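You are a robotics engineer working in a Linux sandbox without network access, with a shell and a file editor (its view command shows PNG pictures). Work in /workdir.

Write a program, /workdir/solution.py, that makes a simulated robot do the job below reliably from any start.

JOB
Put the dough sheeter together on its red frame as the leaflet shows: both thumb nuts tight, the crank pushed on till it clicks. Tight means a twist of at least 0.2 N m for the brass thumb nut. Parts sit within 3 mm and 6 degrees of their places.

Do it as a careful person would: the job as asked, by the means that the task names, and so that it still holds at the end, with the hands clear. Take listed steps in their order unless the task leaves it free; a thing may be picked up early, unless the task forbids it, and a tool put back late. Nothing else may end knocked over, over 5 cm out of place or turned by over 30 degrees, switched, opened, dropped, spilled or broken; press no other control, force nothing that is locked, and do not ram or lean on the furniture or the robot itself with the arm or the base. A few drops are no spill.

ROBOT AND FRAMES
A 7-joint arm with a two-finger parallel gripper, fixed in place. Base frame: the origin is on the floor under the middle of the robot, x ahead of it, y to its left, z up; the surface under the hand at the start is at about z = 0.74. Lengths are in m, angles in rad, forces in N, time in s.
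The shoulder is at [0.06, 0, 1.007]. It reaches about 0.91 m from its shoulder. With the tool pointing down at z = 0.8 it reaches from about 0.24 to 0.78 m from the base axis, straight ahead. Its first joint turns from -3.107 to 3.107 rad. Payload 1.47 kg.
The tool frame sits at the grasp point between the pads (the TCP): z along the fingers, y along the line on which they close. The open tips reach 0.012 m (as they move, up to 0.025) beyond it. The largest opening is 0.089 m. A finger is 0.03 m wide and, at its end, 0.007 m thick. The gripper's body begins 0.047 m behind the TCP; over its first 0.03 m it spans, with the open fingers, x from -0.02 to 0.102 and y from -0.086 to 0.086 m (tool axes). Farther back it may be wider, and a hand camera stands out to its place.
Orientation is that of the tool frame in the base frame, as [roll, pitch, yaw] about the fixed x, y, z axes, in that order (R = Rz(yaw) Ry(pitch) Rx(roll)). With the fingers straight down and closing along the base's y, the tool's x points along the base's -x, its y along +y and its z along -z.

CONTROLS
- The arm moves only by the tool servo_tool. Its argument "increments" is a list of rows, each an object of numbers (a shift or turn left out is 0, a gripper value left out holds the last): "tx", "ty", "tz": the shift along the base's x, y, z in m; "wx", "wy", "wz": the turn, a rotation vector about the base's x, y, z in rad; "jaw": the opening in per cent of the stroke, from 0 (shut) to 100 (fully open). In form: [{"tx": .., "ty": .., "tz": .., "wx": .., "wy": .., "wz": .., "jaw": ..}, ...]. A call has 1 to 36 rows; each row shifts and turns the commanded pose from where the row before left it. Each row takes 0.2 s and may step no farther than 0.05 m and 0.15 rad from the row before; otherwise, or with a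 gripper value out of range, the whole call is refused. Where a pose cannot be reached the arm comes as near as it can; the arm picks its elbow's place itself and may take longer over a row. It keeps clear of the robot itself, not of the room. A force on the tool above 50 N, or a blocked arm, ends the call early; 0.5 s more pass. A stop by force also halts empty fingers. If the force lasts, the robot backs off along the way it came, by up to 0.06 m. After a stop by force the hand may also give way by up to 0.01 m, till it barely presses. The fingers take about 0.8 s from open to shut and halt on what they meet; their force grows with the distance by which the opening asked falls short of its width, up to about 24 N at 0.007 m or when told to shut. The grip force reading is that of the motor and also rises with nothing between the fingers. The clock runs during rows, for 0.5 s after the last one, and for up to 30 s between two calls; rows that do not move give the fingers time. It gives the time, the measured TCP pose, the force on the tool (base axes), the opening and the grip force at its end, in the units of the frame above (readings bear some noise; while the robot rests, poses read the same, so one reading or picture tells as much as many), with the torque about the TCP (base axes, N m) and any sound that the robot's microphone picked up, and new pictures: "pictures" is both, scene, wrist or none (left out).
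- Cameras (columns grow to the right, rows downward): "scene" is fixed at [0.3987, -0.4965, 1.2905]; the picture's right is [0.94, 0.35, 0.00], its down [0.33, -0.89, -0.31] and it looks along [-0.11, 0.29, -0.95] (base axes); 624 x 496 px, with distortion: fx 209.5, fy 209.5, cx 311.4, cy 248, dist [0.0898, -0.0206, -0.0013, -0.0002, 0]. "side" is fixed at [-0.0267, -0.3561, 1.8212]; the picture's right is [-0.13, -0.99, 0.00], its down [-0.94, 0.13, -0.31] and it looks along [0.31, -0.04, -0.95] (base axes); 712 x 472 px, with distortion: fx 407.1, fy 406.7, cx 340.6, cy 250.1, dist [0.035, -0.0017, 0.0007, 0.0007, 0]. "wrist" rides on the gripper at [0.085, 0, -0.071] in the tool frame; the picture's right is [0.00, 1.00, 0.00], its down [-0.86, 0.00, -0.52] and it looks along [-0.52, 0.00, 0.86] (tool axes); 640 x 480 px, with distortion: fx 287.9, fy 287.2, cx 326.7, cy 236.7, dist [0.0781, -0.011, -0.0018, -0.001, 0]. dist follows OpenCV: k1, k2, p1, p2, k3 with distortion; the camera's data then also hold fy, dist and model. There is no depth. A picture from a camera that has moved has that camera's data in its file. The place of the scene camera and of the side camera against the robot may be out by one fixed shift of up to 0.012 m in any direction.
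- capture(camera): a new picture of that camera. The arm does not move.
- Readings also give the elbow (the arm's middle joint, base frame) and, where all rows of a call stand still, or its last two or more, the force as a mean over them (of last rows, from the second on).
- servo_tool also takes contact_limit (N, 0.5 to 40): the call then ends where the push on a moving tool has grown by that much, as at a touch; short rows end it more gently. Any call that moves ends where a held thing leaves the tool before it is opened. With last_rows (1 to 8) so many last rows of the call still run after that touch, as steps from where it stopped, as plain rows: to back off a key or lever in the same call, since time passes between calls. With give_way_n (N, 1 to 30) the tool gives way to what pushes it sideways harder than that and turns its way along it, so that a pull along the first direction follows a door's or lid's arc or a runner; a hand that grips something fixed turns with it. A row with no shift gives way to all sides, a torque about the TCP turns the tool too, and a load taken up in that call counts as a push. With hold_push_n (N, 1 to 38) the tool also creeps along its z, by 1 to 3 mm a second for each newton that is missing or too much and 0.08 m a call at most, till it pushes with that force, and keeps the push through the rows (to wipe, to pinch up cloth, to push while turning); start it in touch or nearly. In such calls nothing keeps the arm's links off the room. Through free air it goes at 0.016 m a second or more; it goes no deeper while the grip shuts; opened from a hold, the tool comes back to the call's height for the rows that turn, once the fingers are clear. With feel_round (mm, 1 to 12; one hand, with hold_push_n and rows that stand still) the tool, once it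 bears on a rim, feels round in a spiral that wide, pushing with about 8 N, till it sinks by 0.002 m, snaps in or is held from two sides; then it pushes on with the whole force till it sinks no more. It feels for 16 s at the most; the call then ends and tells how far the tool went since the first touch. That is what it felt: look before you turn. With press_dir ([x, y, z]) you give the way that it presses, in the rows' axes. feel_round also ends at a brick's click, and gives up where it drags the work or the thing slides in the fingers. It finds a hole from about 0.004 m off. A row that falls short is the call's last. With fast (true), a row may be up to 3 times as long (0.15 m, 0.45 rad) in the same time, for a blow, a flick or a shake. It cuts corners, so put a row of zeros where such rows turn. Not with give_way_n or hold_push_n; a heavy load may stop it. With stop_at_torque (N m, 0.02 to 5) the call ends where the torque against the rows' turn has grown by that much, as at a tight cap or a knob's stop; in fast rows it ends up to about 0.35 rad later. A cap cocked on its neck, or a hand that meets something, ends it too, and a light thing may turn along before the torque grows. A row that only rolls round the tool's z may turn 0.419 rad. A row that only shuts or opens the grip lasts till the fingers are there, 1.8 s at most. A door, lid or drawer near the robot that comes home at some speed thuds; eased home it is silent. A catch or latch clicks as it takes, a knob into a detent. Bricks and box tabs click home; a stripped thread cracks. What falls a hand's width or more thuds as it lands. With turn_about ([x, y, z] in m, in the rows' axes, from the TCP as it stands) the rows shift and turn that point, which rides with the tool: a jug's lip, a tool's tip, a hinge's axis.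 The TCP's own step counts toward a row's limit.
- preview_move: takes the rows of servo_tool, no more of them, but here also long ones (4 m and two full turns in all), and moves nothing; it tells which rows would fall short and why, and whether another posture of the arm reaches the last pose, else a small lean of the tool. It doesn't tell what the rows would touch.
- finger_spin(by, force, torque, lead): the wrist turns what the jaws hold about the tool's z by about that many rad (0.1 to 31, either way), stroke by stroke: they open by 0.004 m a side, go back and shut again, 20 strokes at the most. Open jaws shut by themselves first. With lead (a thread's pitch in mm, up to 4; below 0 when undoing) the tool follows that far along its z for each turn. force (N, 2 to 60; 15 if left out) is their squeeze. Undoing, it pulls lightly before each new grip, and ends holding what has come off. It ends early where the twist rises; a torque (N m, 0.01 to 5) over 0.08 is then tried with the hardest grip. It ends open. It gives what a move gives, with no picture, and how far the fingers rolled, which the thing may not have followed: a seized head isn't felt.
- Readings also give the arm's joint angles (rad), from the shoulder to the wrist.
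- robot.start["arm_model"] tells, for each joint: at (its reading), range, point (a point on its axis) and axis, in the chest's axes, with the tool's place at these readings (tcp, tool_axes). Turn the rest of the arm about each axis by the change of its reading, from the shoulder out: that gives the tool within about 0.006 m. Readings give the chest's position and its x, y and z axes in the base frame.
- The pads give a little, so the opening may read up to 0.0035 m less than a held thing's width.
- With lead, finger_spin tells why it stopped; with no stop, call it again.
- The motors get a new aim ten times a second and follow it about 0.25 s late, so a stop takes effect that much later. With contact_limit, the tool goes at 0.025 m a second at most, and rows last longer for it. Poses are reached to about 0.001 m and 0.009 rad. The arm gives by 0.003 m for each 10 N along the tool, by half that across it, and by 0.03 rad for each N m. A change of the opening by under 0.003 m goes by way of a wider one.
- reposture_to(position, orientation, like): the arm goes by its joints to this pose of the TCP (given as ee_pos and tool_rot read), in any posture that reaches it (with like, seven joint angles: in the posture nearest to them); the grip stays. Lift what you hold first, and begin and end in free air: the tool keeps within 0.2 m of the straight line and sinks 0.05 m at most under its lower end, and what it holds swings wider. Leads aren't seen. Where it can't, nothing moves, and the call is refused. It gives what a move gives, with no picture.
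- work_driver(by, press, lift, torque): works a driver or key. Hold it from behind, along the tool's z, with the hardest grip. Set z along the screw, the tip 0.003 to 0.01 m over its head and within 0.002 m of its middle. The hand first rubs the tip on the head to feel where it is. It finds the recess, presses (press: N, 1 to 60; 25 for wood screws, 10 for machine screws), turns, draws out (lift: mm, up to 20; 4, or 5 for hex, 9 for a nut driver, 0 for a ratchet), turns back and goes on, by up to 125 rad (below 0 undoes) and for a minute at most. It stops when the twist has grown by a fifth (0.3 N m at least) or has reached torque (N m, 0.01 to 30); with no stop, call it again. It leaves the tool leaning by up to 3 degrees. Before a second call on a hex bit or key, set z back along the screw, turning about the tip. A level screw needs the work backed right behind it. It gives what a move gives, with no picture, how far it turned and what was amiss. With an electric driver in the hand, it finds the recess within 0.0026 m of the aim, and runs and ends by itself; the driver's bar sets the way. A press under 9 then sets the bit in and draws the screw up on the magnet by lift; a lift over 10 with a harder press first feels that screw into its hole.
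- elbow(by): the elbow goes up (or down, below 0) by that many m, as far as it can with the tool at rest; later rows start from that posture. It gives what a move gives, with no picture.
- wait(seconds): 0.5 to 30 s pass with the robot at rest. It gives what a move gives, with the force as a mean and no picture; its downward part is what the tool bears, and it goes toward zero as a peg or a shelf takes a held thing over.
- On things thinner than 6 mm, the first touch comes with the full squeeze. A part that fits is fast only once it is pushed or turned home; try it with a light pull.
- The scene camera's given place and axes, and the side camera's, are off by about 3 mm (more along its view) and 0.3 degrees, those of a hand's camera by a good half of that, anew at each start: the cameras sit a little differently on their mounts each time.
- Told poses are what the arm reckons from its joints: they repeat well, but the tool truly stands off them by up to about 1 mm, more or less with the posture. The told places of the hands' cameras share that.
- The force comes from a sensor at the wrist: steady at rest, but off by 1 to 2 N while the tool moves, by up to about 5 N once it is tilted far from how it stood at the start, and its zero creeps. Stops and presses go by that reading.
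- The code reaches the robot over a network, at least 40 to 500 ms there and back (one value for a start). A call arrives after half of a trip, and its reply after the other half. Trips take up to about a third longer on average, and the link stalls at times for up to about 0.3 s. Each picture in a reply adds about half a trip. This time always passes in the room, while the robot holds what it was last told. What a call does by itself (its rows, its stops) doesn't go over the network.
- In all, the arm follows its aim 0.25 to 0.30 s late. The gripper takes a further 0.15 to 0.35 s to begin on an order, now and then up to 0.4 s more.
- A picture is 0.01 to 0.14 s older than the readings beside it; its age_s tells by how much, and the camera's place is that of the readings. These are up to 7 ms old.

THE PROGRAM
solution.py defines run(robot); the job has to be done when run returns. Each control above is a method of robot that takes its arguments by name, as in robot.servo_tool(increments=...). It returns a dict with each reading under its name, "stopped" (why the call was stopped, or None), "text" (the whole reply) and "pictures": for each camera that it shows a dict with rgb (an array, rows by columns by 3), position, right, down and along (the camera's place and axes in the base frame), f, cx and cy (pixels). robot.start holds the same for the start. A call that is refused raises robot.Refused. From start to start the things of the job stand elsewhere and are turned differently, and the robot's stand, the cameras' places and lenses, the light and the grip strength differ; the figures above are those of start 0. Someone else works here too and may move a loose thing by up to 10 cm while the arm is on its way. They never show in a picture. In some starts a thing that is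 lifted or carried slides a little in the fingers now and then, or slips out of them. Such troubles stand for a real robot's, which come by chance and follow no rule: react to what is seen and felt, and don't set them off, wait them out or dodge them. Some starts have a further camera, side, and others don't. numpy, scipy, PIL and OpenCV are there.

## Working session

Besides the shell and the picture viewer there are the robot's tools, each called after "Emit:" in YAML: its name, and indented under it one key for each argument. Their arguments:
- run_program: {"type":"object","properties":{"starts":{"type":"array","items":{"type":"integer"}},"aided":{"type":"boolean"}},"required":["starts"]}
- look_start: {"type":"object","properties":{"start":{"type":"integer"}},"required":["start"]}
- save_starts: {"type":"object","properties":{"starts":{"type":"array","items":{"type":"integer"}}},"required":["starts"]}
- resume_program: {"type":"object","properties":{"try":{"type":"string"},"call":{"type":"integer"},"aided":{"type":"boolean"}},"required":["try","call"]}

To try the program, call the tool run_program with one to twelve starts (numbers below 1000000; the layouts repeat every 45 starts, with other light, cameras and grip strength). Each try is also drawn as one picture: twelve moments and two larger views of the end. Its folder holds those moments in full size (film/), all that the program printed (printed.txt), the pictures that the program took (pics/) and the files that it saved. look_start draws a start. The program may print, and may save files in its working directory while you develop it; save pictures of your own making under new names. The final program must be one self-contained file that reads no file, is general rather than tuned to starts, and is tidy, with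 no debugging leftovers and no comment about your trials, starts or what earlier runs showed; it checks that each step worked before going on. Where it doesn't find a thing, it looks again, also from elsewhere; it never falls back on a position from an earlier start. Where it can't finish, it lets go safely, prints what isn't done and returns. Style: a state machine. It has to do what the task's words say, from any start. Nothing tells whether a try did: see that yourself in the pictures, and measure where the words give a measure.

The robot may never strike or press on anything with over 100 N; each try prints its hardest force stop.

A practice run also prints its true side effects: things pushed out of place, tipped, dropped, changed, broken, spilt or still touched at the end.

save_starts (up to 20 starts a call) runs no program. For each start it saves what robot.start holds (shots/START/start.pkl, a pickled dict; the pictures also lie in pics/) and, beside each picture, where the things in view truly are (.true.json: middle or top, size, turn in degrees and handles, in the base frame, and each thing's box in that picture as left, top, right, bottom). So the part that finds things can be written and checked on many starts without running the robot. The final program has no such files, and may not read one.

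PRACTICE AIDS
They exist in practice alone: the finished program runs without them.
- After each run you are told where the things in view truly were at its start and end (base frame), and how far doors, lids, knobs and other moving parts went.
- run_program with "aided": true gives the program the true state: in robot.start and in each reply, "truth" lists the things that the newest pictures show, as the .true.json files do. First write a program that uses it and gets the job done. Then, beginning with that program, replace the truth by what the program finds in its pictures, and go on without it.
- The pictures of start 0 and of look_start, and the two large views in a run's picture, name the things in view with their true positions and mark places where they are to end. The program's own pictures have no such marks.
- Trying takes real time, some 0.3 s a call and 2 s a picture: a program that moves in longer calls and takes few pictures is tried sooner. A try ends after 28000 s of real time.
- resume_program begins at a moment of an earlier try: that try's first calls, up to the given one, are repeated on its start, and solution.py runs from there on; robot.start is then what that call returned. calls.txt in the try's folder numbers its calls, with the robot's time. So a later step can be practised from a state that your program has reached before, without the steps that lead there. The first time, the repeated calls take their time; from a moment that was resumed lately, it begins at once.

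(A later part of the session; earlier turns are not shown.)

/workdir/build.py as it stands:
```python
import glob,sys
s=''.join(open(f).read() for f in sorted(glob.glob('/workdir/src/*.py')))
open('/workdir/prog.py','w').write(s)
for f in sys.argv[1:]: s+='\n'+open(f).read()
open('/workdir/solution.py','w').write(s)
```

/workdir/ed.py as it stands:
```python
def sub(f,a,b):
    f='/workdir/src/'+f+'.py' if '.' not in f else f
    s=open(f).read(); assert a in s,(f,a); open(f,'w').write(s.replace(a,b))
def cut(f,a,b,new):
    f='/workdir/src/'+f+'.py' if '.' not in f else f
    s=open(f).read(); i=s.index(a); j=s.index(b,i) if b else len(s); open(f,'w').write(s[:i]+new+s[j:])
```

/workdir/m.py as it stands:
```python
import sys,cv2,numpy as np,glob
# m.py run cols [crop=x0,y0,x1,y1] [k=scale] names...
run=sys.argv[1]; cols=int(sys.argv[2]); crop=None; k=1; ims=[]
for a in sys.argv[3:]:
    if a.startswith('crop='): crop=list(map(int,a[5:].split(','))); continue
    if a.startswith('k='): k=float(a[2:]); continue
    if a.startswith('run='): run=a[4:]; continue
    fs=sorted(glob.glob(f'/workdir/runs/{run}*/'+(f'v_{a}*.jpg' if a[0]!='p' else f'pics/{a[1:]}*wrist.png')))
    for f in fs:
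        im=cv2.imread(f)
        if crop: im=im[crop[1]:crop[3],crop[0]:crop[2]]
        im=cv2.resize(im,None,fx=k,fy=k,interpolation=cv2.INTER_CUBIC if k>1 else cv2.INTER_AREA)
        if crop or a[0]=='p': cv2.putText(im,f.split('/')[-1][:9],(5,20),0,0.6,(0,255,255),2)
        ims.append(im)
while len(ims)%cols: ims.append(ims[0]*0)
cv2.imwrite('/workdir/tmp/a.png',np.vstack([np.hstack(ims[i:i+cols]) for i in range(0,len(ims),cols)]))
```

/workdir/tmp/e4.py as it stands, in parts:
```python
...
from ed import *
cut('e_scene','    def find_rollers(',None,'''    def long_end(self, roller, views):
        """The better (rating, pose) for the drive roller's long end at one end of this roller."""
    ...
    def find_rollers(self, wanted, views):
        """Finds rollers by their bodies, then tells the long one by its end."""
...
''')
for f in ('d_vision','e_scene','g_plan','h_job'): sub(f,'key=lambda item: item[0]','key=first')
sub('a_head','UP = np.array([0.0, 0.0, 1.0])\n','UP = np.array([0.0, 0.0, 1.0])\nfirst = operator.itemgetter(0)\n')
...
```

```bash
cd /workdir && python3 - <<'E'
s=open('tmp/e4.py').read()
i=s.index("cut('e_scene','    def find_rollers("); j=s.index("for f in ('d_vision'")
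s=s[:i]+s[j:]
s=s.replace("('d_vision','e_scene','g_plan','h_job')","('e_scene','g_plan','h_job')")
s+="\nsub('d_vision','sorted(found, key=lambda item: -item[0])','sorted(found, key=first, reverse=True)')\n"
exec(s)
E
grep -n "first" src/*.py | grep -v "key=first"; python3 build.py dv/log.py && python3 -c "import prog"; python3 lg.py 023_start1/ 2>/dev/null | head -0; python3 lg.py 023 | cut -c1-1100
```

```text
src/a_head.py:15:first = operator.itemgetter(0)
src/b_shape.py:44:        self.firsts = np.cumsum([0] + [len(p) for p in planes[:-1]])
src/b_shape.py:66:        return -np.maximum.reduceat(heights, self.firsts).min(axis=0)
src/b_shape.py:74:        enter = np.maximum.reduceat(np.where(rates < 0, cuts, 0.0), self.firsts)
src/b_shape.py:75:        leave = np.minimum.reduceat(np.where(rates > 0, cuts, 1.0), self.firsts)
src/d_vision.py:289:    """Tries each start under each offset of the grid; gives each one's best (score, pose), best first."""
src/f_arm.py:49:        """A first guess with the elbow up."""
src/g_plan.py:121:        """For each grasp, the (cost, tool, goal) that the arm reaches with the part at a goal, cheapest first."""
src/g_plan.py:173:        """Spots of the table in easy reach, those with the most room round them first."""
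src/h_job.py:465:        """Sets a feed table into its pockets corner first, so that their rims guide it."""
##### 023_start1
 cam [1.15 0.91 5.28 0.05 2.51 -0.47] frame34 leafl49 tin28 topbr63 crumb54 blueb51 blueb46 thumb69 thumb57 short53 short43 longd10 rolle33 feedt58 feedt47 crank
  sides [5.38 4.83]
 plan 4.7 g1.3 p2.3/0 p1.2/0 crumb tray: L0.61 H0.51 H0.36 H0.38 lower[0.0,0.6,-0.8] C0.64/0.63,3.8mm,34
 plan 1.5 g0.4 p0.0/0 p1.1/0 white block: L0.52 H0.49 H0.42 H0.46 lower[0.4,0.5,1.1] C0.43/0.45,2.2mm,13
 plan 3.6 g0.7 p1.7/0 p1.3/0 white block: L0.59 H0.48 H0.57 H0.53 lower[0.1,-0.8,0.1] C0.43/0.44,0.9mm,10
 plan 1.2 g0.0 p0.4/0 p0.8/12 long drive roller: L0.36 H0.44 H0.47 H0.46 lower[0.9,0.2,0.8] C0.44/0.47,1.7mm,54
 plan 1.0 g0.4 p0.4/10 p0.2/10 blue block: L0.57 H0.47 H0.52 H0.52 lower[-0.6,-1.4,0.4] C0.51/0.53,0.8mm,11
 plan 1.7 g0.4 p0.1/10 p1.2/10 blue block: L0.5 H0.4 H0.5 H0.43 lower[0.5,-0.7,-1.9] C0.48/0.49,0.9mm,20
 plan 0.3 g0.0 p0.1/0 p0.2/0 short roller: L0.39 H0.38 H0.42 H0.46 lower[-0.2,-0.5,0.7] C0.5/0.54,1.5mm,25
 plan 2.4 g1.3 p0.4/20 p0.7/20 white block: L0.54 H0.56 H0.56 H0.56 lower[-0.2,1.9,-13.7] felt[-0.4,2.8,1.0] felt[-0.4,2.7,1.0] C0.54/0.53,0.9mm,4
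 plan 2.4 g1.3 p0.4/20 p0.7/20 white block: L0.52 H0.52 H0.48 H0.52 lower[-0.5,-1.0,0.3] C0.45/0.45,1.0mm,15
 plan 0.8 g0.1 p0.7/0 p0.0/0 feed table: L0.3 H0.53 H0.58 H0.58 leant[-0.4,-0.1,3.5] lower[-0.4,-0.2,0.5] C0.55/0.56,2.2mm,27
 plan 1.0 g0.1 p1.0/0 p0.0/0 feed table: L0.53 H0.58 H0.61 H0.63 leant[-0.5,-0.3,2.8] lower[-0.4,0.1,-0.4] C0.56/0.56,1.8mm,31
 plan 1.0 g0.1 p1.0/0 p0.0/0
 plan 0.7 g0.2 p0.4/0 p0.2/0 top bridge: L0.44 H0.5 H0.54 H0.51 lower[0.1,-0.4,0.7] C0.58/0.58,1.1mm,4
 plan 0.0 g0.0 p0.0/0 p0.0/0 thumb nut: L0.59 H0.49 H0.51 H0.49 lower[-0.6,0.6,13.9] felt[-1.5,0.0,4.6] felt[-1.5,0.0,4.6] spun[0.2,-0.7,1.3] spun[-0.3,-0.5,-1.3] spun[0.7,-0.7,1.4] spun[-0.6,-0.5,0.8] C0.53/0.56,1.9mm,49
 plan 2.5 g0.0 p2.2/10 p0.3/10 thumb nut: L0.59 thumb nut: L0.6 thumb nut: L0.57 thumb nut: L0.6 H0.45 H0.49 H0.5 lower[-0.1,-0.0,14.9] felt[1.1,0.3,5.3] felt[1.1,0.3,5.3] spun[0.1,-0.9,1.9] spun[-0.1,-0.7,-0.9] spun[-0.2,-1.6,-3.2] spun[-0.1,-1.2,1.9] C0.55/0.57,1.0mm,55
 plan 5.7 g0.0 p0.8/30 p4.9/60 crank: L0.52 H0.42 H0.4 H0.46 #247heard: snap  lower[1.5,0.1,-1.3]
 plan 5.7 g0.0 p0.8/30 p4.9/60 == finish crank cpu183 MB488 !! the sheeter is put together !! left: [(crank, 0)]
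##### 023_start10
 cam [1.64 1.05 -0.83 -2.65 -0.18 -1.17] frame54 leafl59 tin24 topbr61 crumb52 blueb52 blueb47 thumb69 thumb68 short48 short44 longd15 rolle33 feedt54 feedt47 cr
  sides [5.44 6.38]
 plan 3.1 g1.3 p1.0/0 p0.8/0 crumb tray: L-0.23 !! crumb tray, approach: it is not where it was == recover crumb tray cpu71 MB488 == find crumb tray cpu71 MB488
 plan 3.5 g1.3 p1.4/0 p0.8/0 crumb tray: L0.58 H0.49 H0.21 H0.14 lower[0.3,-1.2,7.7] felt[3.9,-5.2,4.0] felt[4.0,-5.3,4.0] C-0.17/0.35,8.6mm,57 C0.01/0.25,2.9mm,163 !! crumb tray, check: it does not sit in its seat == recover crumb tray cpu85 MB488
 plan 3.6 g0.0 p1.5/9 p2.1/0 crumb tray: L0.44 H0.26 == set_down crumb tray cpu96 MB488 H0.4
 plan 2.1 g1.3 p0.0/0 p0.8/0 crumb tray: L0.54 H0.47 H0.44 H0.37 lower[-1.0,-0.4,0.8] C0.63/0.62,3.3mm,41
 plan 1.5 g0.4 p0.0/0 p1.1/0 white block: !! white block, approach: the arm fell short == recover white block cpu110 MB488
 plan 1.5 g0.4 p0.0/0 p1.1/0 white block: L0.49 H0.49 #104heard: thud  !! white block, carry: stopped in row 16: the held thing left the tool == recover white block cpu118 MB488 == find white block cpu118 MB488
 plan 10.0 g0.0 p0.1/0 p9.9/0 white block: L0.5 H0.52 == set_down white block cpu173 MB488 H0.53
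 plan 8.9 g0.4 p2.4/40 p6.1/50 white block: L0.58 white block: L0.65 white block: L0.5 white block: L0.64 !! left: [(white block, 2), (long drive roller, 1)]
##### 023_start4
 cam [0.72 -0.14 -1.14 -3.11 1.57 -0.14] frame54 leafl52 tin37 topbr61 crumb59 blueb50 blueb46 thumb69 thumb64 short53 short38 longd20 rolle33 feedt59 feedt47 cr
  sides [inf 8.79]
 plan 3.3 g1.3 p1.4/0 p0.7/0 crumb tray: L0.53 H0.44 H0.49 H0.39 lower[1.4,0.5,6.3] felt[-1.4,0.7,0.1] felt[-1.3,0.7,0.2] C0.62/0.63,1.2mm,43
 plan 1.7 g0.4 p0.0/0 p1.3/0 white block: L0.53 H0.42 H0.45 H0.56 lower[0.1,0.2,-0.5] C0.39/0.4,1.4mm,19
 plan 2.8 g1.3 p0.4/20 p1.1/20 white block: L0.51 H0.54 H0.47 H0.48 lower[-0.1,0.3,0.6] C0.46/0.46,1.4mm,11
 plan 0.7 g0.0 p0.1/0 p0.7/12 long drive roller: L0.49 H0.5 H0.53 H0.44 lower[-0.9,0.4,0.7] C0.41/0.42,2.9mm,24
 plan 0.8 g0.4 p0.1/10 p0.3/10 blue block: L0.58 H0.47 H0.48 H0.45 lower[0.4,0.1,0.4] C0.47/0.47,1.4mm,30
 plan 1.2 g0.4 p0.5/10 p0.4/10 blue block: L0.55 H0.53 H0.49 H0.51 lower[0.0,-0.7,-0.7] C0.5/0.5,0.8mm,14
 plan 0.1 g0.0 p0.1/0 p0.0/0 short roller: L0.39 H0.36 H0.41 H0.47 lower[-0.1,0.5,0.9] C0.52/0.53,0.4mm,21
 plan 2.4 g1.3 p0.4/20 p0.8/20 white block: L0.53 H0.41 #121heard: thud  !! white block, carry: stopped in row 17: the held thing left the tool == recover white block cpu166 MB493 == find white block cpu166 MB493
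 plan 13.9 g1.0 p3.9/50 p9.1/40 white block: L0.46 H0.46 == set_down white block cpu219 MB493 H0.39
 plan 6.4 g1.0 p1.9/30 p3.5/60 white block: L0.45 H0.45 H0.46 H0.46 lower[0.2,-0.4,-0.2] C0.52/0.54,0.4mm,19
 plan 2.5 g1.3 p0.4/20 p0.8/20 white block: L0.49 H0.45 #157heard: thud  !! white block, carry: stopped in row 20: the held thing left the tool == recover white block cpu235 MB493 == find white block cpu235 MB493
 plan 15.2 g1.0 p5.1/50 p9.1/40 white block: L-1.0 !! white block, approach: it is not where it was == recover white block cpu276 MB493 == find white block cpu276 MB493
 plan 15.2 g1.0 p5.1/50 p9.1/40 white block: L-1.0 !! white block, approach: it is not where it was == recover white block cpu333 MB493 == find white block cpu333 MB493
 plan 15.2 g1.0 p5.1/50 p9.1/40 white block: L-1.0 !! white block, approach: it is not where it was == recover white block cpu393 MB493 == find white block cpu393 MB493
 plan 15.2 g1.0 p5.1/50 p9.1/40 white block: L-1.0 !! white block, approach: it is not where it was == recover white block cpu449 MB493 == find white block cpu449 MB493
 plan 15.2 g1.0 p5.1/50 p9.1/40 white block: L-1.0 !! white block, approach: it is not where it was !! left: [(white block, 1), (feed table, 2)]
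##### 023_start6
 cam [-0.28 -0.46 -1.89 -3.12 5.91 0.2 ] frame50 leafl51 tin31 topbr63 crumb55 blueb48 blueb40 thumb60 thumb43 short49 short39 longd15 rolle23 feedt57 feedt47 cr
  sides [inf 8.95]
 plan 2.7 g1.3 p0.8/0 p0.7/0 crumb tray: L-0.22 !! crumb tray, approach: it is not where it was == recover crumb tray cpu86 MB486 == find crumb tray cpu86 MB486
 plan 1.9 g1.3 p0.0/0 p0.7/0 crumb tray: L0.45 H0.39 H0.39 H0.35 lower[-0.3,-0.9,0.5] C0.64/0.64,0.9mm,9
 plan 1.8 g1.0 p0.2/0 p0.7/0 white block: L0.53 H0.44 H0.46 H0.48 lower[0.6,-0.1,0.3] C0.39/0.37,6.6mm,9
 plan 3.3 g1.0 p1.1/10 p1.3/10 white block: L0.49 H0.53 H0.4 H0.47 lower[-0.1,0.6,-0.1] C0.36/0.4,7.6mm,103
 plan 0.7 g0.0 p0.0/0 p0.7/12 long drive roller: L0.44 H0.47 H0.26 H0.34 lower[-0.2,-0.2,-1.0] C0.43/0.46,0.9mm,23
 plan 0.8 g0.4 p0.1/10 p0.3/10 blue block: L0.55 H0.45 H0.46 H0.43 lower[-0.6,0.3,-0.8] C0.4/0.4,1.7mm,27
 plan 0.8 g0.4 p0.1/10 p0.3/10 blue block: L0.57 H0.41 H0.46 H0.41 lower[0.4,-1.0,0.3] C0.44/0.43,1.2mm,31
 plan 0.0 g0.0 p0.0/0 p0.0/0 short roller: L0.31 H0.39 H0.22 H0.24 lower[1.4,0.4,-0.8] C0.46/0.46,2.0mm,24
 plan 2.4 g1.3 p0.4/20 p0.8/20 white block: L0.5 H0.53 H0.31 H0.36 lower[-0.5,1.1,-17.6] felt[0.4,6.4,-4.3] felt[0.4,6.2,-4.4] !! white block, insert: it did not reach its seat == recover white block cpu197 MB511 H0.3 H0.29 H0.44 lower[0.7,0.1,-17.3] felt[0.1,2.4,1.3] felt[-0.3,3.0,1.3] C0.52/0.52,1.0mm,39
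 plan 2.5 g1.3 p0.4/20 p0.8/20 white block: L0.51 H0.53 H0.33 H0.41 lower[-0.2,0.1,-0.1] C0.46/0.45,1.2mm,19
 plan 0.9 g0.1 p0.7/0 p0.1/0 feed table: L0.5 H0.48 H0.53 H0.61 leant[0.0,-1.1,2.8] lower[0.0,0.0,-0.8] C0.52/0.51,0.8mm,9
 plan 1.0 g0.1 p0.7/0 p0.2/0 feed table: L0.56 H0.56 H0.35 H0.52 leant[0.1,-0.7,2.4] lower[-1.2,0.1,-0.3] C0.53/0.53,1.9mm,12
 plan 1.0 g0.1 p0.7/0 p0.2/0
 plan 0.1 g0.0 p0.1/0 p0.0/0 top bridge: L0.43 H0.53 H0.43 H0.34 lower[0.6,0.1,-0.1] C0.54/0.54,1.0mm,2
 plan 0.0 g0.0 p0.0/0 p0.0/0 thumb nut: L0.66 H0.52 H0.48 H0.48 lower[-0.3,0.1,6.6] spun[0.5,1.1,5.7] spun[0.1,0.8,4.8] spun[1.1,1.1,4.9] C0.54/0.57,0.7mm,44
 !! thumb nut, choose: the hand finds no way to take it == recover thumb nut cpu267 MB511
 !! thumb nut, choose: the hand finds no way to take it == recover thumb nut cpu307 MB511
 !! thumb nut, choose: the hand finds no way to take it == recover thumb nut cpu345 MB511
 !! thumb nut, choose: the hand finds no way to take it == recover thumb nut cpu375 MB511
 !! thumb nut, choose: the hand finds no way to take it == recover thumb nut cpu397 MB511
 !! thumb nut, choose: the hand finds no way to take it !! left: [(thumb nut, 1), (crank, 1)]
##### 023_start7
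 cam [0.97 0.24 -0.17 -0.88 0.27 -1.15] frame50 leafl47 tin17 topbr61 crumb58 blueb41 blueb38 thumb64 thumb41 short56 short43 longd17 rolle27 feedt56 feedt46 cra
  sides [9.08 inf]
 plan 3.9 g1.3 p1.6/0 p1.0/0 crumb tray: L0.55 H0.44 H0.49 H0.44 lower[-0.6,0.3,0.6] C0.63/0.64,1.1mm,22
 plan 2.3 g1.3 p0.2/10 p0.8/10 white block: L0.54 H0.46 H0.46 H0.54 lower[-0.4,-0.8,-0.4] C0.36/0.35,1.9mm,19
 plan 3.8 g1.3 p1.1/30 p1.4/30 white block: L0.49 H0.36 H0.4 H0.42 lower[-0.2,0.1,0.3] C0.47/0.44,2.8mm,17
 plan 1.0 g0.0 p0.4/0 p0.7/12 long drive roller: L0.4 H0.51 H0.46 H0.53 lower[-0.3,-0.5,1.0] C0.41/0.42,1.6mm,17
 plan 0.7 g0.4 p0.1/10 p0.3/10 blue block: L0.56 H0.53 H0.5 H0.51 lower[-0.2,0.7,0.2] C0.44/0.46,1.0mm,20
 plan 1.0 g0.4 p0.2/10 p0.4/10 blue block: L0.56 H0.49 H0.44 H0.46 lower[-0.4,0.1,0.7] C0.4/0.39,1.8mm,25
 plan 0.1 g0.0 p0.1/0 p0.0/0 short roller: L0.35 H0.5 H0.4 H0.45 lower[0.1,-0.0,1.0] C0.47/0.47,0.6mm,25
 plan 2.4 g1.3 p0.4/20 p0.8/20 white block: L0.48 H0.39 H0.41 H0.46 lower[-0.2,0.9,0.6] C0.4/0.4,0.4mm,16
 plan 2.5 g1.3 p0.4/20 p0.8/20 white block: L0.5 H0.5 H0.41 H0.36 lower[0.4,0.5,0.4] C0.51/0.52,1.3mm,43
 plan 1.0 g0.1 p0.7/0 p0.2/0 feed table: L0.58 H0.54 H0.45 H0.52 leant[-0.3,-0.5,2.3] lower[-0.4,-0.3,-1.0] C0.53/0.53,1.4mm,15
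 plan 1.1 g0.1 p0.9/0 p0.1/0 feed table: L0.53 H0.6 H0.61 H0.64 leant[0.7,-0.4,2.7] lower[0.5,-0.7,-0.3] C0.58/0.59,0.9mm,12
 plan 1.1 g0.1 p0.9/0 p0.1/0
 plan 0.3 g0.0 p0.3/0 p0.0/0 top bridge: L0.43 H0.53 H0.47 H0.34 lower[0.5,0.0,0.4] C0.53/0.53,1.1mm,0
 plan 0.2 g0.0 p0.1/10 p0.1/10 thumb nut: L0.58 H0.48 #214heard: thud  !! thumb nut, carry: stopped in row 14: the held thing left the tool == recover thumb nut cpu180 MB498 == find thumb nut cpu180 MB498 == find thumb nut cpu314 MB498 == find thumb nut cpu431 MB498 == find thumb nut cpu539 MB498 == find thumb nut cpu658 MB498 !! the thumb nut is nowhere to be seen == finish thumb nut cpu658 MB498 !! not done: 2 x thumb nut, 1 x crank !! left: [(thumb nut, 2), (crank, 1)]
##### 023_start8
 cam [0.05 -0.32 -3.53 -1.88 0.77 -0.37] frame47 leafl58 tin27 topbr59 crumb54 blueb52 blueb48 thumb70 thumb68 short49 short43 longd15 rolle24 feedt51 feedt39 cr
  sides [5.88 4.93]
 plan 3.6 g1.3 p1.6/0 p0.7/0 crumb tray: L0.5 H0.43 H0.56 H0.53 lower[-0.2,-0.1,0.8] C0.61/0.6,0.5mm,55
 plan 2.0 g1.0 p0.1/10 p1.0/10 white block: L0.53 H0.55 H0.61 H0.56 lower[-0.0,0.1,-0.0] C0.35/0.36,1.8mm,13
 plan 3.8 g0.7 p1.9/0 p1.3/0 white block: L0.53 H0.56 H0.59 H0.57 lower[-0.0,0.1,0.2] C0.39/0.4,3.5mm,10
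 plan 1.9 g0.0 p0.0/0 p1.9/12 long drive roller: L0.47 H0.51 H0.46 H0.51 lower[0.7,0.3,0.9] C0.48/0.49,3.6mm,58
 plan 0.6 g0.4 p0.1/10 p0.2/10 blue block: L0.58 H0.57 H0.58 H0.52 lower[-0.1,0.2,0.3] C0.49/0.5,1.2mm,6
 plan 0.7 g0.6 p0.1/0 p0.0/0 blue block: L0.51 H0.57 H0.56 H0.5 lower[-0.2,-0.0,-0.2] C0.44/0.45,0.6mm,11
 plan 0.1 g0.0 p0.0/0 p0.1/0 short roller: L0.39 H0.44 H0.48 H0.52 lower[0.4,0.6,1.4] C0.55/0.55,0.6mm,31
 plan 2.4 g1.3 p0.4/20 p0.7/20 white block: L0.52 H0.54 H0.54 H0.56 lower[0.3,-0.1,0.2] C0.52/0.54,1.4mm,10
 plan 2.6 g1.3 p0.4/20 p0.9/20 white block: L0.51 H0.56 !! white block, carry: no clear way for the hand == recover white block cpu168 MB478 H0.57 !! white block, carry: no clear way for the hand == recover white block cpu168 MB478 H0.58 == set_down white block cpu169 MB478 H0.53
 plan 2.6 g1.3 p0.4/20 p0.9/20 white block: L0.55 H0.56 !! white block, carry: no clear way for the hand == recover white block cpu175 MB478 H0.51 !! white block, carry: no clear way for the hand == recover white block cpu175 MB478 H0.51 == set_down white block cpu175 MB478 H0.53
 plan 2.6 g1.3 p0.4/20 p0.9/20 white block: L0.55 H0.56 !! white block, carry: no clear way for the hand == recover white block cpu181 MB478 H0.58 !! white block, carry: no clear way for the hand !! left: [(white block, 1), (feed table, 2)]
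```

```bash
cd /workdir && ls runs/023_start4/v_1[5-7]* runs/023_start10/v_0[3-6]* runs/023_start10/v_1[0-3]* | sed 's/.*\///' | tr '\n' ' '; python3 lg.py 023_start10 88-131 | cut -c1-260
```

```text
v_031_find.jpg v_034_find.jpg v_037_approach.jpg v_041_carry.jpg v_045_align.jpg v_061_check.jpg v_065_approach.jpg v_069_carry.jpg v_103_carry.jpg v_107_find.jpg v_108_find.jpg v_109_find.jpg v_111_approach.jpg v_115_carry.jpg v_116_set_down.jpg v_122_approach.jpg v_125_approach.jpg v_128_approach.jpg v_131_approach.jpg v_150_check.jpg v_152_approach.jpg v_156_carry.jpg v_162_find.jpg v_163_find.jpg v_164_find.jpg v_166_approach.jpg v_168_find.jpg v_169_find.jpg v_170_find.jpg v_172_approach.jpg v_174_find.jpg v_175_find.jpg v_176_find.jpg v_178_approach.jpg ##### 023_start10
 #88 t260.2 servo31 {cl: 8} [676.1 -45.6 789.2] F [0.3 -0.3 0.3] M [0.06 0.04 0.01] w34.8  PIC 
 held 0.37 [-0.04 0.09 -0.03 2.06 -0.14 -1.31] [0.37 0.3 0.3 0.24 0.18]
 frame 0.52 306.96 [0.56 -0.09 -0.11 0.19 -0. -0.74]
 miss [0.3 -0.43 10.43 -4.32 -2.3 2.23]
 #89 t261.9 servo2 {cl: 8} [676.2 -45.8 790.6] F [0.5 -0.2 0.2] M [0.04 0.08 0.01] w34.8  
== insert crumb tray cpu102 MB488
 #90 t265.7 servo15 {cl: 6, give_way_n: 3} [676.2 -46.8 779.7] F [0.3 0.2 0.8] M [-0.01 0.05 0.01] w34.8  stopped in row 15: TOUCH
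 lower [-1.01 -0.38 0.81 -3.14 1.7 3.23]
== release crumb tray cpu102 MB488
 #91 t266.9 servo3 {give_way_n: 2} [676.3 -47. 779.7] F [0.5 0. 0.8] M [0. 0.08 0.01] w34.8  
 #92 t268.1 servo1 [676.3 -47. 779.6] F [0.3 0. 0.4] M [0. 0.05 0.01] w48.8  
 #93 t271.3 servo13 [676.3 -47.1 929.5] F [0.1 -0.2 0.5] M [0.04 0.01 0.01] w48.8  PIC 
== check crumb tray cpu102 MB488
 frame 0.53 354.65 [-0.05 0.09 0.09 0.06 0.09 0.04]
 check [0.63 0.62] [-1.87 -0.67 2.59 -30.84 27.34 2.05] 212.35
== tick_off crumb tray cpu103 MB488
== choose crumb tray cpu103 MB488
 plan 1.5 grasp 0.4 pick 0.0 tilt 0 open 37 place 1.1 tilt 0
== approach white block cpu110 MB488
 #94 t282.4 servo14 [562.6 -392.4 886.3] F [0.1 -0.4 0.3] M [0.07 0.03 0.02] w36.8  out of reach, approached as far as the arm can: row 12 (row 12: joint 1 at its end (1 is at the shoulder); short by 0.027 m and 0.07 rad)
!! white block, approach: the arm fell short
 plan 1.5 grasp 0.4 pick 0.0 tilt 0 open 37 place 1.1 tilt 0
== recover white block cpu110 MB488
 #95 t283.3 servo3 [563.8 -392. 893.7] F [0.2 -0.4 0.5] M [0.06 0.04 0.01] w36.8  out of reach, approached as far as the arm can: row 1 (row 1: joint 1 at its end (1 is at the shoulder); short by 0.007 m and 0.0 rad)
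 #96 t284.1 servo11 [564.7 -390.2 902.9] F [0.2 -0.3 0.8] M [0.03 0.03 0.01] w36.8  out of reach, approached as far as the arm can: row 1 (row 1: joint 1 at its end (1 is at the shoulder); short by 0.009 m and 0.0 rad)
 #97 t287.7 repos0 [406. -239. 1100.4] F [0.4 -0.5 0.6] M [0.06 0.07 0.01] w36.8  
== choose white block cpu110 MB488
 plan 1.5 grasp 0.4 pick 0.0 tilt 0 open 37 place 1.1 tilt 0
== approach white block cpu114 MB488
 #98 t294.7 servo13 [523.2 -443.1 817.9] F [0.1 0.1 0.8] M [0. 0.01 0.01] w36.8  
 #99 t295.7 servo2 [524.2 -443.4 819.4] F [0.4 -0.3 0.2] M [0.05 0.06 0.01] w36.8  PIC 
 look 0.49 [0.32 -0.65 -0.01 -0.03 0. 4.17]
 plan 1.5 grasp 0.4 pick 0.0 tilt 0 open 37 place 1.1 tilt 0
== grasp white block cpu118 MB488
 #100 t300.9 servo1 [524.3 -442.5 799. ] F [0.3 -0.1 0.2] M [0.01 0.06 0.01] w36.8  
 #101 t302.7 servo6 {cl: 8} [525. -444. 772.8] F [0.2 -0.6 0.7] M [0.09 0.04 0.01] w36.8 q357 [-0.05 0.05 -0.5 ] el 1.17 
 #102 t304.1 servo1 [524.9 -443.8 772.7] F [0.3 -0.2 0.6] M [0.04 0.05 0.01] w21.2 q357 [-0.05 0.05 -0.5 ] el 1.17 
 #103 t306.1 servo7 [525.2 -443.7 812.7] F [0.4 -0.4 0.4] M [0.05 0.06 0.01] w21.2  PIC 
== carry white block cpu118 MB488
 held 0.49 [-0.21 -0.27 -0.2 -0.63 -0.04 1. ] [0.49 0.42 0.42 0.42 0.43]
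 #104 t310.6 servo16 [687.1 -103.9 952.6] F [0.3 0.9 0.6] M [-0.08 0.04 0. ] w0.0  PIC heard: thud | stopped in row 16: the held thing left the tool
!! white block, carry: stopped in row 16: the held thing left the tool
== recover white block cpu118 MB488
 #105 t312.1 servo1 [686.7 -106.5 952.2] F [0.2 0. 0.6] M [0. 0.02 0.01] w28.8  
 #106 t312.9 servo1 [686.6 -106.5 952.2] F [0.3 0. 0.4] M [0. 0.05 0.01] w28.8  
== find white block cpu118 MB488
 #107 t317.1 servo15 [671.4 -102.7 940.4] F [0.3 -0.4 0.6] M [0.05 0.04 0.01] w88.8  PIC 
 #108 t321.2 servo17 [671.3 -102.9 940.1] F [0.4 0.2 0.5] M [-0.04 0.07 0.01] w88.8  PIC 
 #109 t325.4 servo17 [671. -102.3 940.4] F [0.2 0. 0.7] M [0. 0.04 0.01] w88.8  PIC 
 fallen 0.47 [0.69 -0.24 0.76 1.16 -1.28 -1.28]
== choose white block cpu138 MB488
 plan 10.0 grasp 0.0 pick 0.1 tilt 0 open 36 place 9.9 tilt 0
== approach white block cpu171 MB488
 #110 t358.4 servo7 [680.5 -234.3 832.9] F [0.6 -0.4 0.4] M [0.06 0.1 0.02] w35.6  
 #111 t359.4 servo2 [680.4 -234.3 832.7] F [0.3 -0.2 0.3] M [0.04 0.05 0.02] w35.6  PIC 
 look 0.5 [0.17 0. -0.29 -0.03 4.68 -0.06]
 plan 10.0 grasp 0.0 pick 0.1 tilt 0 open 36 place 9.9 tilt 0
== grasp white block cpu173 MB488
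 #112 t361.9 servo1 [680.5 -234.5 812.8] F [0.3 -0.3 0.2] M [0.04 0.05 0.02] w35.6  
 #113 t363.9 servo7 {cl: 8} [680.4 -234.4 778.6] F [0. -0.1 0.5] M [0.01 0. 0.02] w35.6 q357 [-0.2 0.18 1.2 ] el 1.15 
 #114 t365.1 servo1 [680.5 -234.6 778.9] F [0.3 0. 0.7] M [0. 0.03 0.02] w20.0 q357 [-0.2 0.18 1.2 ] el 1.15 
 #115 t367.2 servo7 [680.2 -234.4 819.4] F [0.3 -0.6 0.2] M [0.09 0.05 0.02] w20.0  PIC 
== carry white block cpu173 MB488
 held 0.52 [0.03 -0.8 0.03 -0.07 0.06 0.04] [0.52 0.45 0.45 0.45 0.45]
 #116 t370.8 servo12 [453.5 -492.6 838.7] F [0.3 -0.2 0.2] M [0.04 0.06 0.02] w20.0  PIC 
== set_down white block cpu173 MB488
 held 0.53 [0.14 0.05 0.13 0.41 -0.03 0.01] [0.53 0.45 0.44 0.4 0.44]
 #117 t376.1 servo22 {cl: 3} [454.1 -492.5 779.2] F [0.4 -0.2 1.2] M [0.05 0.06 0.03] w20.0  stopped in row 21: TOUCH
== release white block cpu174 MB488
 #118 t377.3 servo3 {give_way_n: 2} [454.1 -492.5 779.2] F [0.5 -0.2 0.8] M [0.07 0.07 0.02] w20.0  
 #119 t378.7 servo1 [454.1 -492.5 779.2] F [0.5 -0.4 0.6] M [0.07 0.08 0.02] w34.0  
 #120 t381.9 servo13 [453.7 -492.4 930.4] F [0.4 -0.2 0.3] M [0.04 0.06 0.02] w34.0  PIC 
== choose white block cpu174 MB488
 plan 8.9 grasp 0.4 pick 2.4 tilt 40 open 37 place 6.1 tilt 50
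== approach white block cpu175 MB488
 #121 t387.2 servo16 [445.5 -500.9 833.8] F [-0.1 -0.7 -0.8] M [0.15 -0.04 0.04] w37.2  
 #122 t388.2 servo2 [445.3 -500.3 833.8] F [-0.1 -0.5 -0.9] M [0.13 -0.05 0.02] w37.2  PIC 
 look 0.58 [-0.02 0.01 19.48 -0. -3136.87 -0.04]
 plan 8.8 grasp 0.4 pick 2.4 tilt 40 open 37 place 6.1 tilt 50
== approach white block cpu177 MB488
 #123 t397.4 servo32 [463.2 -483.3 894.3] F [0.7 -1. 1.9] M [0.24 -0.08 -0.09] w37.2  
 #124 t398.7 elbow0 {by: 0.3} [463.2 -483. 894.7] F [0.7 -0.8 2. ] M [0.23 -0.07 -0.08] w37.2  out of reach, approached as far as the arm can: row 1
 #125 t399.9 servo3 [462. -482.7 833.4] F [0.6 -0.7 2. ] M [0.21 -0.08 -0.06] w37.2  PIC 
 look 0.65 [-0.82 0.01 19.07 0.01 3137.8 0.09]
 plan 8.9 grasp 0.4 pick 2.4 tilt 40 open 37 place 6.1 tilt 50
== approach white block cpu180 MB488
 #126 t409.6 servo32 [445.8 -501.9 893.8] F [-0.5 -0.3 -0.8] M [0.12 -0.08 -0.01] w37.2  
 #127 t410.9 elbow0 {by: 0.3} [445.8 -502.1 894. ] F [-0.1 -0.3 -0.9] M [0.11 -0.04 0.01] w37.2  out of reach, approached as far as the arm can: row 1
 #128 t412.1 servo3 [445.8 -500.5 833.3] F [-0.3 -0.3 -0.7] M [0.1 -0.06 0. ] w37.2 q357 [0.43 0.33 -2. ] el 1.14 PIC 
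 look 0.5 [-0.34 0.01 19.4 -0.02 -3139.37 -0.14]
 plan 8.8 grasp 0.4 pick 2.4 tilt 40 open 37 place 6.1 tilt 50
== approach white block cpu181 MB488
 #129 t420.8 servo32 [462.7 -483.9 894.6] F [0.6 -1.2 1.9] M [0.26 -0.08 -0.09] w37.2  
 #130 t421.8 elbow0 {by: 0.3} [462.9 -484.1 894.8] F [0.8 -1. 2.1] M [0.26 -0.06 -0.1 ] w37.2  out of reach, approached as far as the arm can: row 1
 #131 t423.1 servo3 [462.4 -483.6 833.3] F [0.3 -1.2 1.6] M [0.25 -0.09 -0.07] w37.2  PIC 
 look 0.64 [-0.29 0.01 19.54 0.03 3138.84 0.2 ]
 plan 8.9 grasp 0.4 pick 2.4 tilt 40 open 37 place 6.1 tilt 50
!! left: [(white block, 2), (long drive roller, 1)]
```

```bash
cd /workdir && python3 lg.py 023_start10 26-94 x | grep -v "^==\|plan" | cut -c1-230; python3 m.py 023_start10 4 crop=160,120,480,400 k=1.5 107 108 109 111 122 125 128 131
```

```text
##### 023_start10
 #26 t93.4 servo2 [412.5 -285.2 814.1] F [0. -0.1 0.2] M [0.02 0. 0.01] w50.8 q357 [2.23 0.39 0.81] el 1.28 PIC 
 look -0.23 [-3.04 -8.2 -0. 0.01 -0.01 147.2 ]
!! crumb tray, approach: it is not where it was
 #27 t96.4 servo8 [411.9 -286.2 931.1] F [0.4 -0.3 -0.1] M [0.05 0.05 -0.01] w50.8 q357 [1.76 -0.08 1.16] el 1.3 
 #28 t99.2 servo8 [419.1 -257.8 939.6] F [0.5 -0.3 -0.2] M [0.05 0.07 0. ] w88.8 q357 [1.99 -0.17 2.04] el 1.3 PIC 
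 #29 t103.4 servo17 [418.8 -258.2 939.1] F [0.3 0. 0. ] M [0.01 0.05 0. ] w88.8 q357 [1.77 -0.46 0.36] el 1.28 PIC 
 #30 t104.5 elbow0 {by: 0.3} [418.7 -258.4 939. ] F [0.8 -0.1 0.1] M [0.03 0.12 0. ] w88.8 q357 [1.85 -0.27 0.21] el 1.3 out of reach, approached as far as the arm can: row 1
 #31 t105.3 servo1 [418.8 -258.4 939.3] F [0.3 0. 0. ] M [0.02 0.05 -0.01] w88.8 q357 [1.85 -0.27 0.21] el 1.3 PIC 
 #32 t109.4 servo17 [418.3 -258.6 939.5] F [0.2 -0.5 0.1] M [0.07 0.03 -0.01] w88.8 q357 [1.76 -0.7 -1.36] el 1.24 PIC 
 #33 t110.9 elbow0 {by: 0.3} [418.9 -257.6 939.7] F [0.6 -0.1 0. ] M [0.02 0.09 0. ] w88.8 q357 [2. -0.16 -1.78] el 1.3 out of reach, approached as far as the arm can: row 1
 #34 t111.9 servo1 [418.8 -257.6 939.7] F [0.4 -0.3 -0.1] M [0.06 0.07 0. ] w88.8 q357 [2. -0.16 -1.77] el 1.3 PIC 
 #35 t116.7 servo5 [462.7 -282.6 844.7] F [0.1 -0.3 -0.2] M [0.04 0.01 0.01] w50.8 q357 [2.14 0.46 -2.29] el 1.26 
 #36 t117.7 elbow0 {by: 0.3} [462.4 -282.6 844.6] F [0.2 -0.1 -0.2] M [0.02 0.03 0. ] w50.8 q357 [2.21 0.41 -2.26] el 1.27 out of reach, approached as far as the arm can: row 1
 #37 t118.7 servo2 [462.6 -281.4 814.3] F [0.4 -0.2 -0.2] M [0.04 0.06 0. ] w50.8 q357 [2.21 0.54 -2.35] el 1.25 PIC 
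 look 0.58 [0.27 0.49 0. -0.2 0.2 -7.98]
 #38 t120.5 servo1 [461.7 -283.2 794.3] F [-0.3 0.2 -0.7] M [-0.01 -0.03 0.01] w50.8 q357 [2.21 0.64 -2.42] el 1.24 
 #39 t122.3 servo6 {cl: 8} [462.7 -280.9 767.6] F [0.5 -0.1 -0.1] M [0.02 0.08 0.01] w50.8 q357 [2.22 0.76 -2.48] el 1.22 
 #40 t124.0 servo1 [462.6 -280.9 767.6] F [0.3 0. 0.1] M [0. 0.05 0.01] w35.2 q357 [2.22 0.76 -2.48] el 1.22 
 #41 t126.1 servo7 [461.9 -280.9 807.3] F [0.4 -0.3 -0.1] M [0.06 0.05 0. ] w35.2 q357 [2.11 0.67 -2.42] el 1.24 PIC 
 held 0.49 [-0.13 0.7 -0.12 0.81 -0.17 -6.55] [0.49 0.41 0.34 0.33 0.33]
 #42 t132.6 servo26 [677.6 -45.1 935.6] F [0.5 -0.2 -0.2] M [0.04 0.07 0. ] w35.2 q357 [1.74 1.01 0.9 ] el 1.15 PIC 
 #43 t134.2 elbow0 {by: 0.3} [677.4 -45.4 936.1] F [0.5 -0.5 -0.3] M [0.06 0.07 0. ] w35.2 q357 [2.59 0.31 1.23] el 1.22 out of reach, approached as far as the arm can: row 1
 #44 t135.0 servo1 [677.5 -45.5 936. ] F [0.3 -0.1 -0.1] M [0.01 0.04 0. ] w35.2 q357 [2.59 0.31 1.23] el 1.22 PIC 
 held 0.21 [-0.04 0.55 -0.02 -0.08 0.65 -1.21] [0.21 0.14 0.2 0.19 0.1 0.11 -0.03 0.17 0.05]
 frame 0.56 246.51 [-0.49 -0.15 -0.02 0.13 0.13 0.29]
 miss [-0.12 0.57 156.49 0.91 6.71 3.63]
 #45 t146.1 servo31 {cl: 8} [677.2 -45. 791.8] F [0.4 -0.1 -0.2] M [0.01 0.06 0.01] w34.8 q357 [2.47 0.58 1.07] el 1.17 PIC 
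 held 0.14 [-0.06 0.11 -0.04 -0.71 0.82 6.18] [0.14 0.07 0.1 0.07 0.05 0.05 0.01 0.01 -0. ]
 frame 0.54 307.18 [0.48 -0.49 -0.19 0.2 -0.01 -0.57]
 miss [0.42 0.97 12.85 1.38 -4.45 -1.95]
 #46 t150.7 servo2 {cl: 8} [678.5 -45.4 791. ] F [0.5 -0.4 -0.3] M [0.06 0.08 0.01] w34.8 q357 [2.47 0.59 1.07] el 1.17 
 #47 t153.2 servo15 {cl: 6, give_way_n: 3} [679.3 -44.9 786.6] F [0.3 0.2 0.2] M [-0.01 0.04 0.01] w34.8 q357 [2.47 0.6 1.06] el 1.17 stopped in row 10: TOUCH
 lower [0.33 -1.23 7.65 -2.62 -4.44 -0.97]
 #48 t158.8 servo4 {press_dir: [-0.0, -0.0, -1.0], hold_push_n: 8, feel_round: 3} [683.1 -42.4 781.4] F [0.6 -0.2 0.9] M [0.02 0.1 0.02] w34.8 q357 [2.49 0.65 1.02] el 1.17 the tool went since the first touch: [0.0026, 0.003, -0.0
 felt [3.86 -5.21 4.05 -10.66 -57.46 7.83]
 #49 t160.2 servo4 {press_dir: [-0.0, -0.0, -1.0], hold_push_n: 1} [683.2 -42.2 781.4] F [0.7 -1. 0.7] M [0.07 0.14 0.02] w34.8 q357 [2.49 0.65 1.02] el 1.17 
 felt [4.05 -5.26 4.05 -10.6 -57.46 9.83]
 #50 t161.5 servo3 {give_way_n: 2} [683.2 -42.2 781.5] F [0.6 -0.7 0.7] M [0.05 0.1 0.02] w34.8 q357 [2.49 0.65 1.02] el 1.17 
 #51 t162.7 servo1 [683.2 -42.2 781.4] F [0.5 -0.8 0.1] M [0.12 0.07 0.02] w48.8 q357 [2.49 0.65 1.02] el 1.17 
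 #52 t165.9 servo13 [683.2 -42.8 929.7] F [0.6 -0.5 -0.1] M [0.09 0.1 0.01] w48.8 q357 [2.3 0.59 1.07] el 1.2 PIC 
 frame 0.54 378.97 [-0.19 0.31 0.12 0.06 0.01 -0.58]
 check [-0.17 0.35] [2.53 -4.32 7. 49.16 -25.66 11.84] 212.9
 #53 t168.9 servo6 [673.5 -16. 970.1] F [0.6 -0.3 0. ] M [0.05 0.09 0.01] w88.8 q357 [2.19 0.56 1.59] el 1.21 PIC 
 #54 t170.5 elbow0 {by: 0.3} [673.8 -16. 970.5] F [0.1 -0.2 0.4] M [0.04 0.02 0.02] w88.8 q357 [2.96 0.09 1.85] el 1.24 out of reach, approached as far as the arm can: row 1
 #55 t171.3 servo1 [673.8 -15.8 970.1] F [0.3 -0.2 0.4] M [0.04 0.05 0.01] w88.8 q357 [2.96 0.09 1.85] el 1.24 PIC 
 #56 t175.5 servo17 [673.4 -16. 969.8] F [0.7 -0.3 0.1] M [0.05 0.11 0.02] w88.8 q357 [2.44 0.39 -0.22] el 1.23 PIC 
 #57 t176.6 elbow0 {by: 0.3} [673.5 -16.2 969.7] F [0. -0.5 0. ] M [0.08 0.01 0.01] w88.8 q357 [2.64 0.26 -0.15] el 1.23 out of reach, approached as far as the arm can: row 1
 #58 t177.4 servo1 [673.4 -16. 969.7] F [0.4 -0.2 0.2] M [0.04 0.05 0.01] w88.8 q357 [2.64 0.26 -0.15] el 1.23 PIC 
 #59 t181.5 servo17 [673.5 -15.5 969.7] F [0.7 -0.2 0.3] M [0.05 0.1 0.02] w88.8 q357 [2.45 0.38 -2.11] el 1.23 PIC 
 #60 t182.6 elbow0 {by: 0.3} [673.4 -15.9 969.6] F [0.8 -0.5 0.6] M [0.08 0.12 0.01] w88.8 q357 [2.61 0.28 -2.06] el 1.23 out of reach, approached as far as the arm can: row 1
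 #61 t183.4 servo1 [673.4 -15.9 969.7] F [0.5 -0.4 0.5] M [0.05 0.09 0.01] w88.8 q357 [2.61 0.28 -2.06] el 1.23 PIC 
 check [0.01 0.25] [1.18 -2.02 1.71 153.16 -56.05 9.62] 852.25
!! crumb tray, check: it does not sit in its seat
 #62 t185.0 servo1 [673.4 -15.8 969.6] F [0.6 -0.4 0.2] M [0.06 0.09 0.01] w88.8 q357 [2.61 0.28 -2.06] el 1.23 
 #63 t195.4 servo5 [676.2 23.8 869.1] F [0.6 -0.5 0.3] M [0.08 0.09 0. ] w50.8 q357 [2.47 0.52 -1.91] el 1.17 
 #64 t196.7 elbow0 {by: 0.3} [676.3 23.6 869.3] F [0.6 -0.1 0.8] M [0.03 0.06 0.01] w50.8 q357 [2.88 0.22 -1.76] el 1.19 out of reach, approached as far as the arm can: row 1
 #65 t197.9 servo2 [675.3 23.4 838.7] F [0.5 -0.7 0.6] M [0.11 0.06 0. ] w50.8 q357 [2.81 0.28 -1.79] el 1.18 PIC 
 look 0.44 [2.18 -5.29 0.72 0.14 0.61 3.34]
 #66 t200.0 servo1 [680.5 25.9 818.8] F [0.5 -0.6 0.4] M [0.09 0.07 0.01] w50.8 q357 [2.76 0.34 -1.83] el 1.16 
 #67 t202.2 servo8 {cl: 8} [681.7 26.3 783.1] F [0.3 -0.5 0.3] M [0.07 0.03 0.01] w50.8 q357 [2.5 0.58 -1.94] el 1.14 
 #68 t204.2 servo1 [681.8 26.4 783.2] F [1. -0.7 0.9] M [0.1 0.12 0. ] w37.2 q357 [2.5 0.58 -1.94] el 1.14 
 #69 t206.2 servo7 [681.5 26.2 823.1] F [0.7 -0.7 0.3] M [0.12 0.09 -0.01] w37.2 q357 [2.47 0.56 -1.93] el 1.15 PIC 
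 held 0.26 [-0.12 -0.55 -0.11 -0.11 -0.15 -0.26] [0.26 0.21 0.22 0.23 0.2 0.19 -0.04 -0.03 -0. ]
 #70 t213.3 servo17 [710.6 -221.8 938. ] F [0.4 -0.1 0. ] M [0.02 0.05 0.01] w37.2 q357 [1.61 1.32 -0.66] el 1.1 PIC 
 #71 t214.3 elbow0 {by: 0.3} [710.6 -221.9 938. ] F [0.5 -0.2 0.2] M [0.03 0.07 0.02] w37.2 q357 [1.61 1.32 -0.66] el 1.1 out of reach, approached as far as the arm can: row 1
 #72 t215.1 servo1 [710.6 -221.8 938. ] F [0.7 -0.1 0.1] M [0.02 0.09 0.01] w37.2 q357 [1.61 1.32 -0.66] el 1.1 PIC 
 held 0.4 [-0.19 -0.22 -0.19 -3.31 -0.25 1.19] [0.4 0.35 0.37 0.32 0.34]
 #73 t224.1 servo36 {cl: 3} [711.3 -222.8 770.1] F [0.4 -0.1 0.2] M [0.03 0.06 0.02] w37.2 q357 [1.72 1.41 -0.76] el 1.03 
 #74 t225.9 servo8 {cl: 3} [710.6 -222. 767.4] F [0.5 -0.2 0.8] M [0.04 0.16 0.03] w37.2 q357 [1.72 1.41 -0.76] el 1.03 stopped in row 6: TOUCH
 #75 t227.2 servo3 {give_way_n: 2} [710.7 -222. 767.5] F [0.4 0. 0.6] M [0.02 0.12 0.02] w36.8 q357 [1.72 1.41 -0.76] el 1.03 
 #76 t228.4 servo1 [710.7 -222.1 767.5] F [0.5 -0.1 0.4] M [0.01 0.07 0.01] w48.8 q357 [1.72 1.41 -0.76] el 1.03 
 #77 t231.8 servo14 [710.1 -222. 929.9] F [0.4 -0.6 0.5] M [0.1 0.07 0.01] w48.8 q357 [1.65 1.3 -0.67] el 1.1 PIC 
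 #78 t234.8 servo6 [698.3 -222.8 814.9] F [0.4 -0.5 0.5] M [0.08 0.05 0.01] w50.8 q357 [1.65 1.4 -0.81] el 1.05 
 #79 t236.3 elbow0 {by: 0.3} [698.6 -222.4 814.7] F [0. -0.3 0.2] M [0.04 0.01 0.01] w50.8 q357 [2.35 0.72 -0.65] el 1.12 out of reach, approached as far as the arm can: row 1
 #80 t237.4 servo2 [698.5 -222.7 814.7] F [0.1 -0.2 0.5] M [0.03 0.02 0.01] w50.8 q357 [2.34 0.72 -0.65] el 1.12 PIC 
 look 0.54 [2.63 1.55 -0.02 0.15 0.04 1.52]
 #81 t240.2 servo1 [699.6 -219.6 795.2] F [0.7 -0.4 0.4] M [0.07 0.11 0.01] w50.8 q357 [2.35 0.74 -0.65] el 1.11 
 #82 t242.0 servo6 {cl: 8} [701.5 -220.9 767.6] F [0.7 0. 0.4] M [0.01 0.11 0.01] w50.8 q357 [2.36 0.76 -0.66] el 1.1 
 #83 t243.4 servo1 [701.7 -220.5 767.7] F [0.6 -0.3 0.4] M [0.07 0.11 0.01] w34.8 q357 [2.37 0.77 -0.67] el 1.1 
 #84 t245.4 servo7 [701.4 -220.4 806.8] F [0.2 -0.1 0.2] M [0.02 0.02 0.01] w34.8 q357 [2.33 0.75 -0.66] el 1.12 PIC 
 held 0.47 [-0.29 -0.08 -0.28 0.21 -0.09 2.35] [0.47 0.42 0.42 0.42 0.31]
 #85 t249.9 servo16 [676.6 -45.6 936.6] F [0.7 0.2 0.6] M [-0.01 0.08 0. ] w34.8 q357 [1.85 0.9 0.94] el 1.16 PIC 
 #86 t251.5 elbow0 {by: 0.3} [676.8 -45.8 936.2] F [0.4 0. 0.7] M [-0.01 0.05 0.01] w34.8 q357 [2.63 0.29 1.24] el 1.22 out of reach, approached as far as the arm can: row 1
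 #87 t252.4 servo1 [676.2 -45.9 936.3] F [0.5 -0.2 0.4] M [0.03 0.08 0.01] w34.8 q357 [2.62 0.29 1.23] el 1.22 PIC 
 held 0.44 [-0.09 -0.89 -0.08 -0.1 -0.18 -0.84] [0.44 0.38 0.33 0.39 0.22]
 frame 0.55 249.09 [-0.52 0.08 -0.02 0.13 0.13 0.35]
 miss [0.24 -0.21 157.23 3.1 2.85 0.17]
 #88 t260.2 servo31 {cl: 8} [676.1 -45.6 789.2] F [0.3 -0.3 0.3] M [0.06 0.04 0.01] w34.8 q357 [2.44 0.62 1.04] el 1.17 PIC 
 held 0.37 [-0.04 0.09 -0.03 2.06 -0.14 -1.31] [0.37 0.3 0.3 0.24 0.18]
 frame 0.52 306.96 [0.56 -0.09 -0.11 0.19 -0. -0.74]
 miss [0.3 -0.43 10.43 -4.32 -2.3 2.23]
 #89 t261.9 servo2 {cl: 8} [676.2 -45.8 790.6] F [0.5 -0.2 0.2] M [0.04 0.08 0.01] w34.8 q357 [2.44 0.62 1.04] el 1.17 
 #90 t265.7 servo15 {cl: 6, give_way_n: 3} [676.2 -46.8 779.7] F [0.3 0.2 0.8] M [-0.01 0.05 0.01] w34.8 q357 [2.44 0.64 1.04] el 1.17 stopped in row 15: TOUCH
 lower [-1.01 -0.38 0.81 -3.14 1.7 3.23]
 #91 t266.9 servo3 {give_way_n: 2} [676.3 -47. 779.7] F [0.5 0. 0.8] M [0. 0.08 0.01] w34.8 q357 [2.44 0.64 1.04] el 1.16 
 #92 t268.1 servo1 [676.3 -47. 779.6] F [0.3 0. 0.4] M [0. 0.05 0.01] w48.8 q357 [2.44 0.64 1.04] el 1.16 
 #93 t271.3 servo13 [676.3 -47.1 929.5] F [0.1 -0.2 0.5] M [0.04 0.01 0.01] w48.8 q357 [2.3 0.52 1.11] el 1.21 PIC 
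 frame 0.53 354.65 [-0.05 0.09 0.09 0.06 0.09 0.04]
 check [0.63 0.62] [-1.87 -0.67 2.59 -30.84 27.34 2.05] 212.35
 #94 t282.4 servo14 [562.6 -392.4 886.3] F [0.1 -0.4 0.3] M [0.07 0.03 0.02] w36.8 q357 [1.62 1.26 -0.74] el 1.09 out of reach, approached as far as the arm can: row 12 (row 12: joint 1 at its end (1 is at the shoulder); short by 
!! white block, approach: the arm fell short
```

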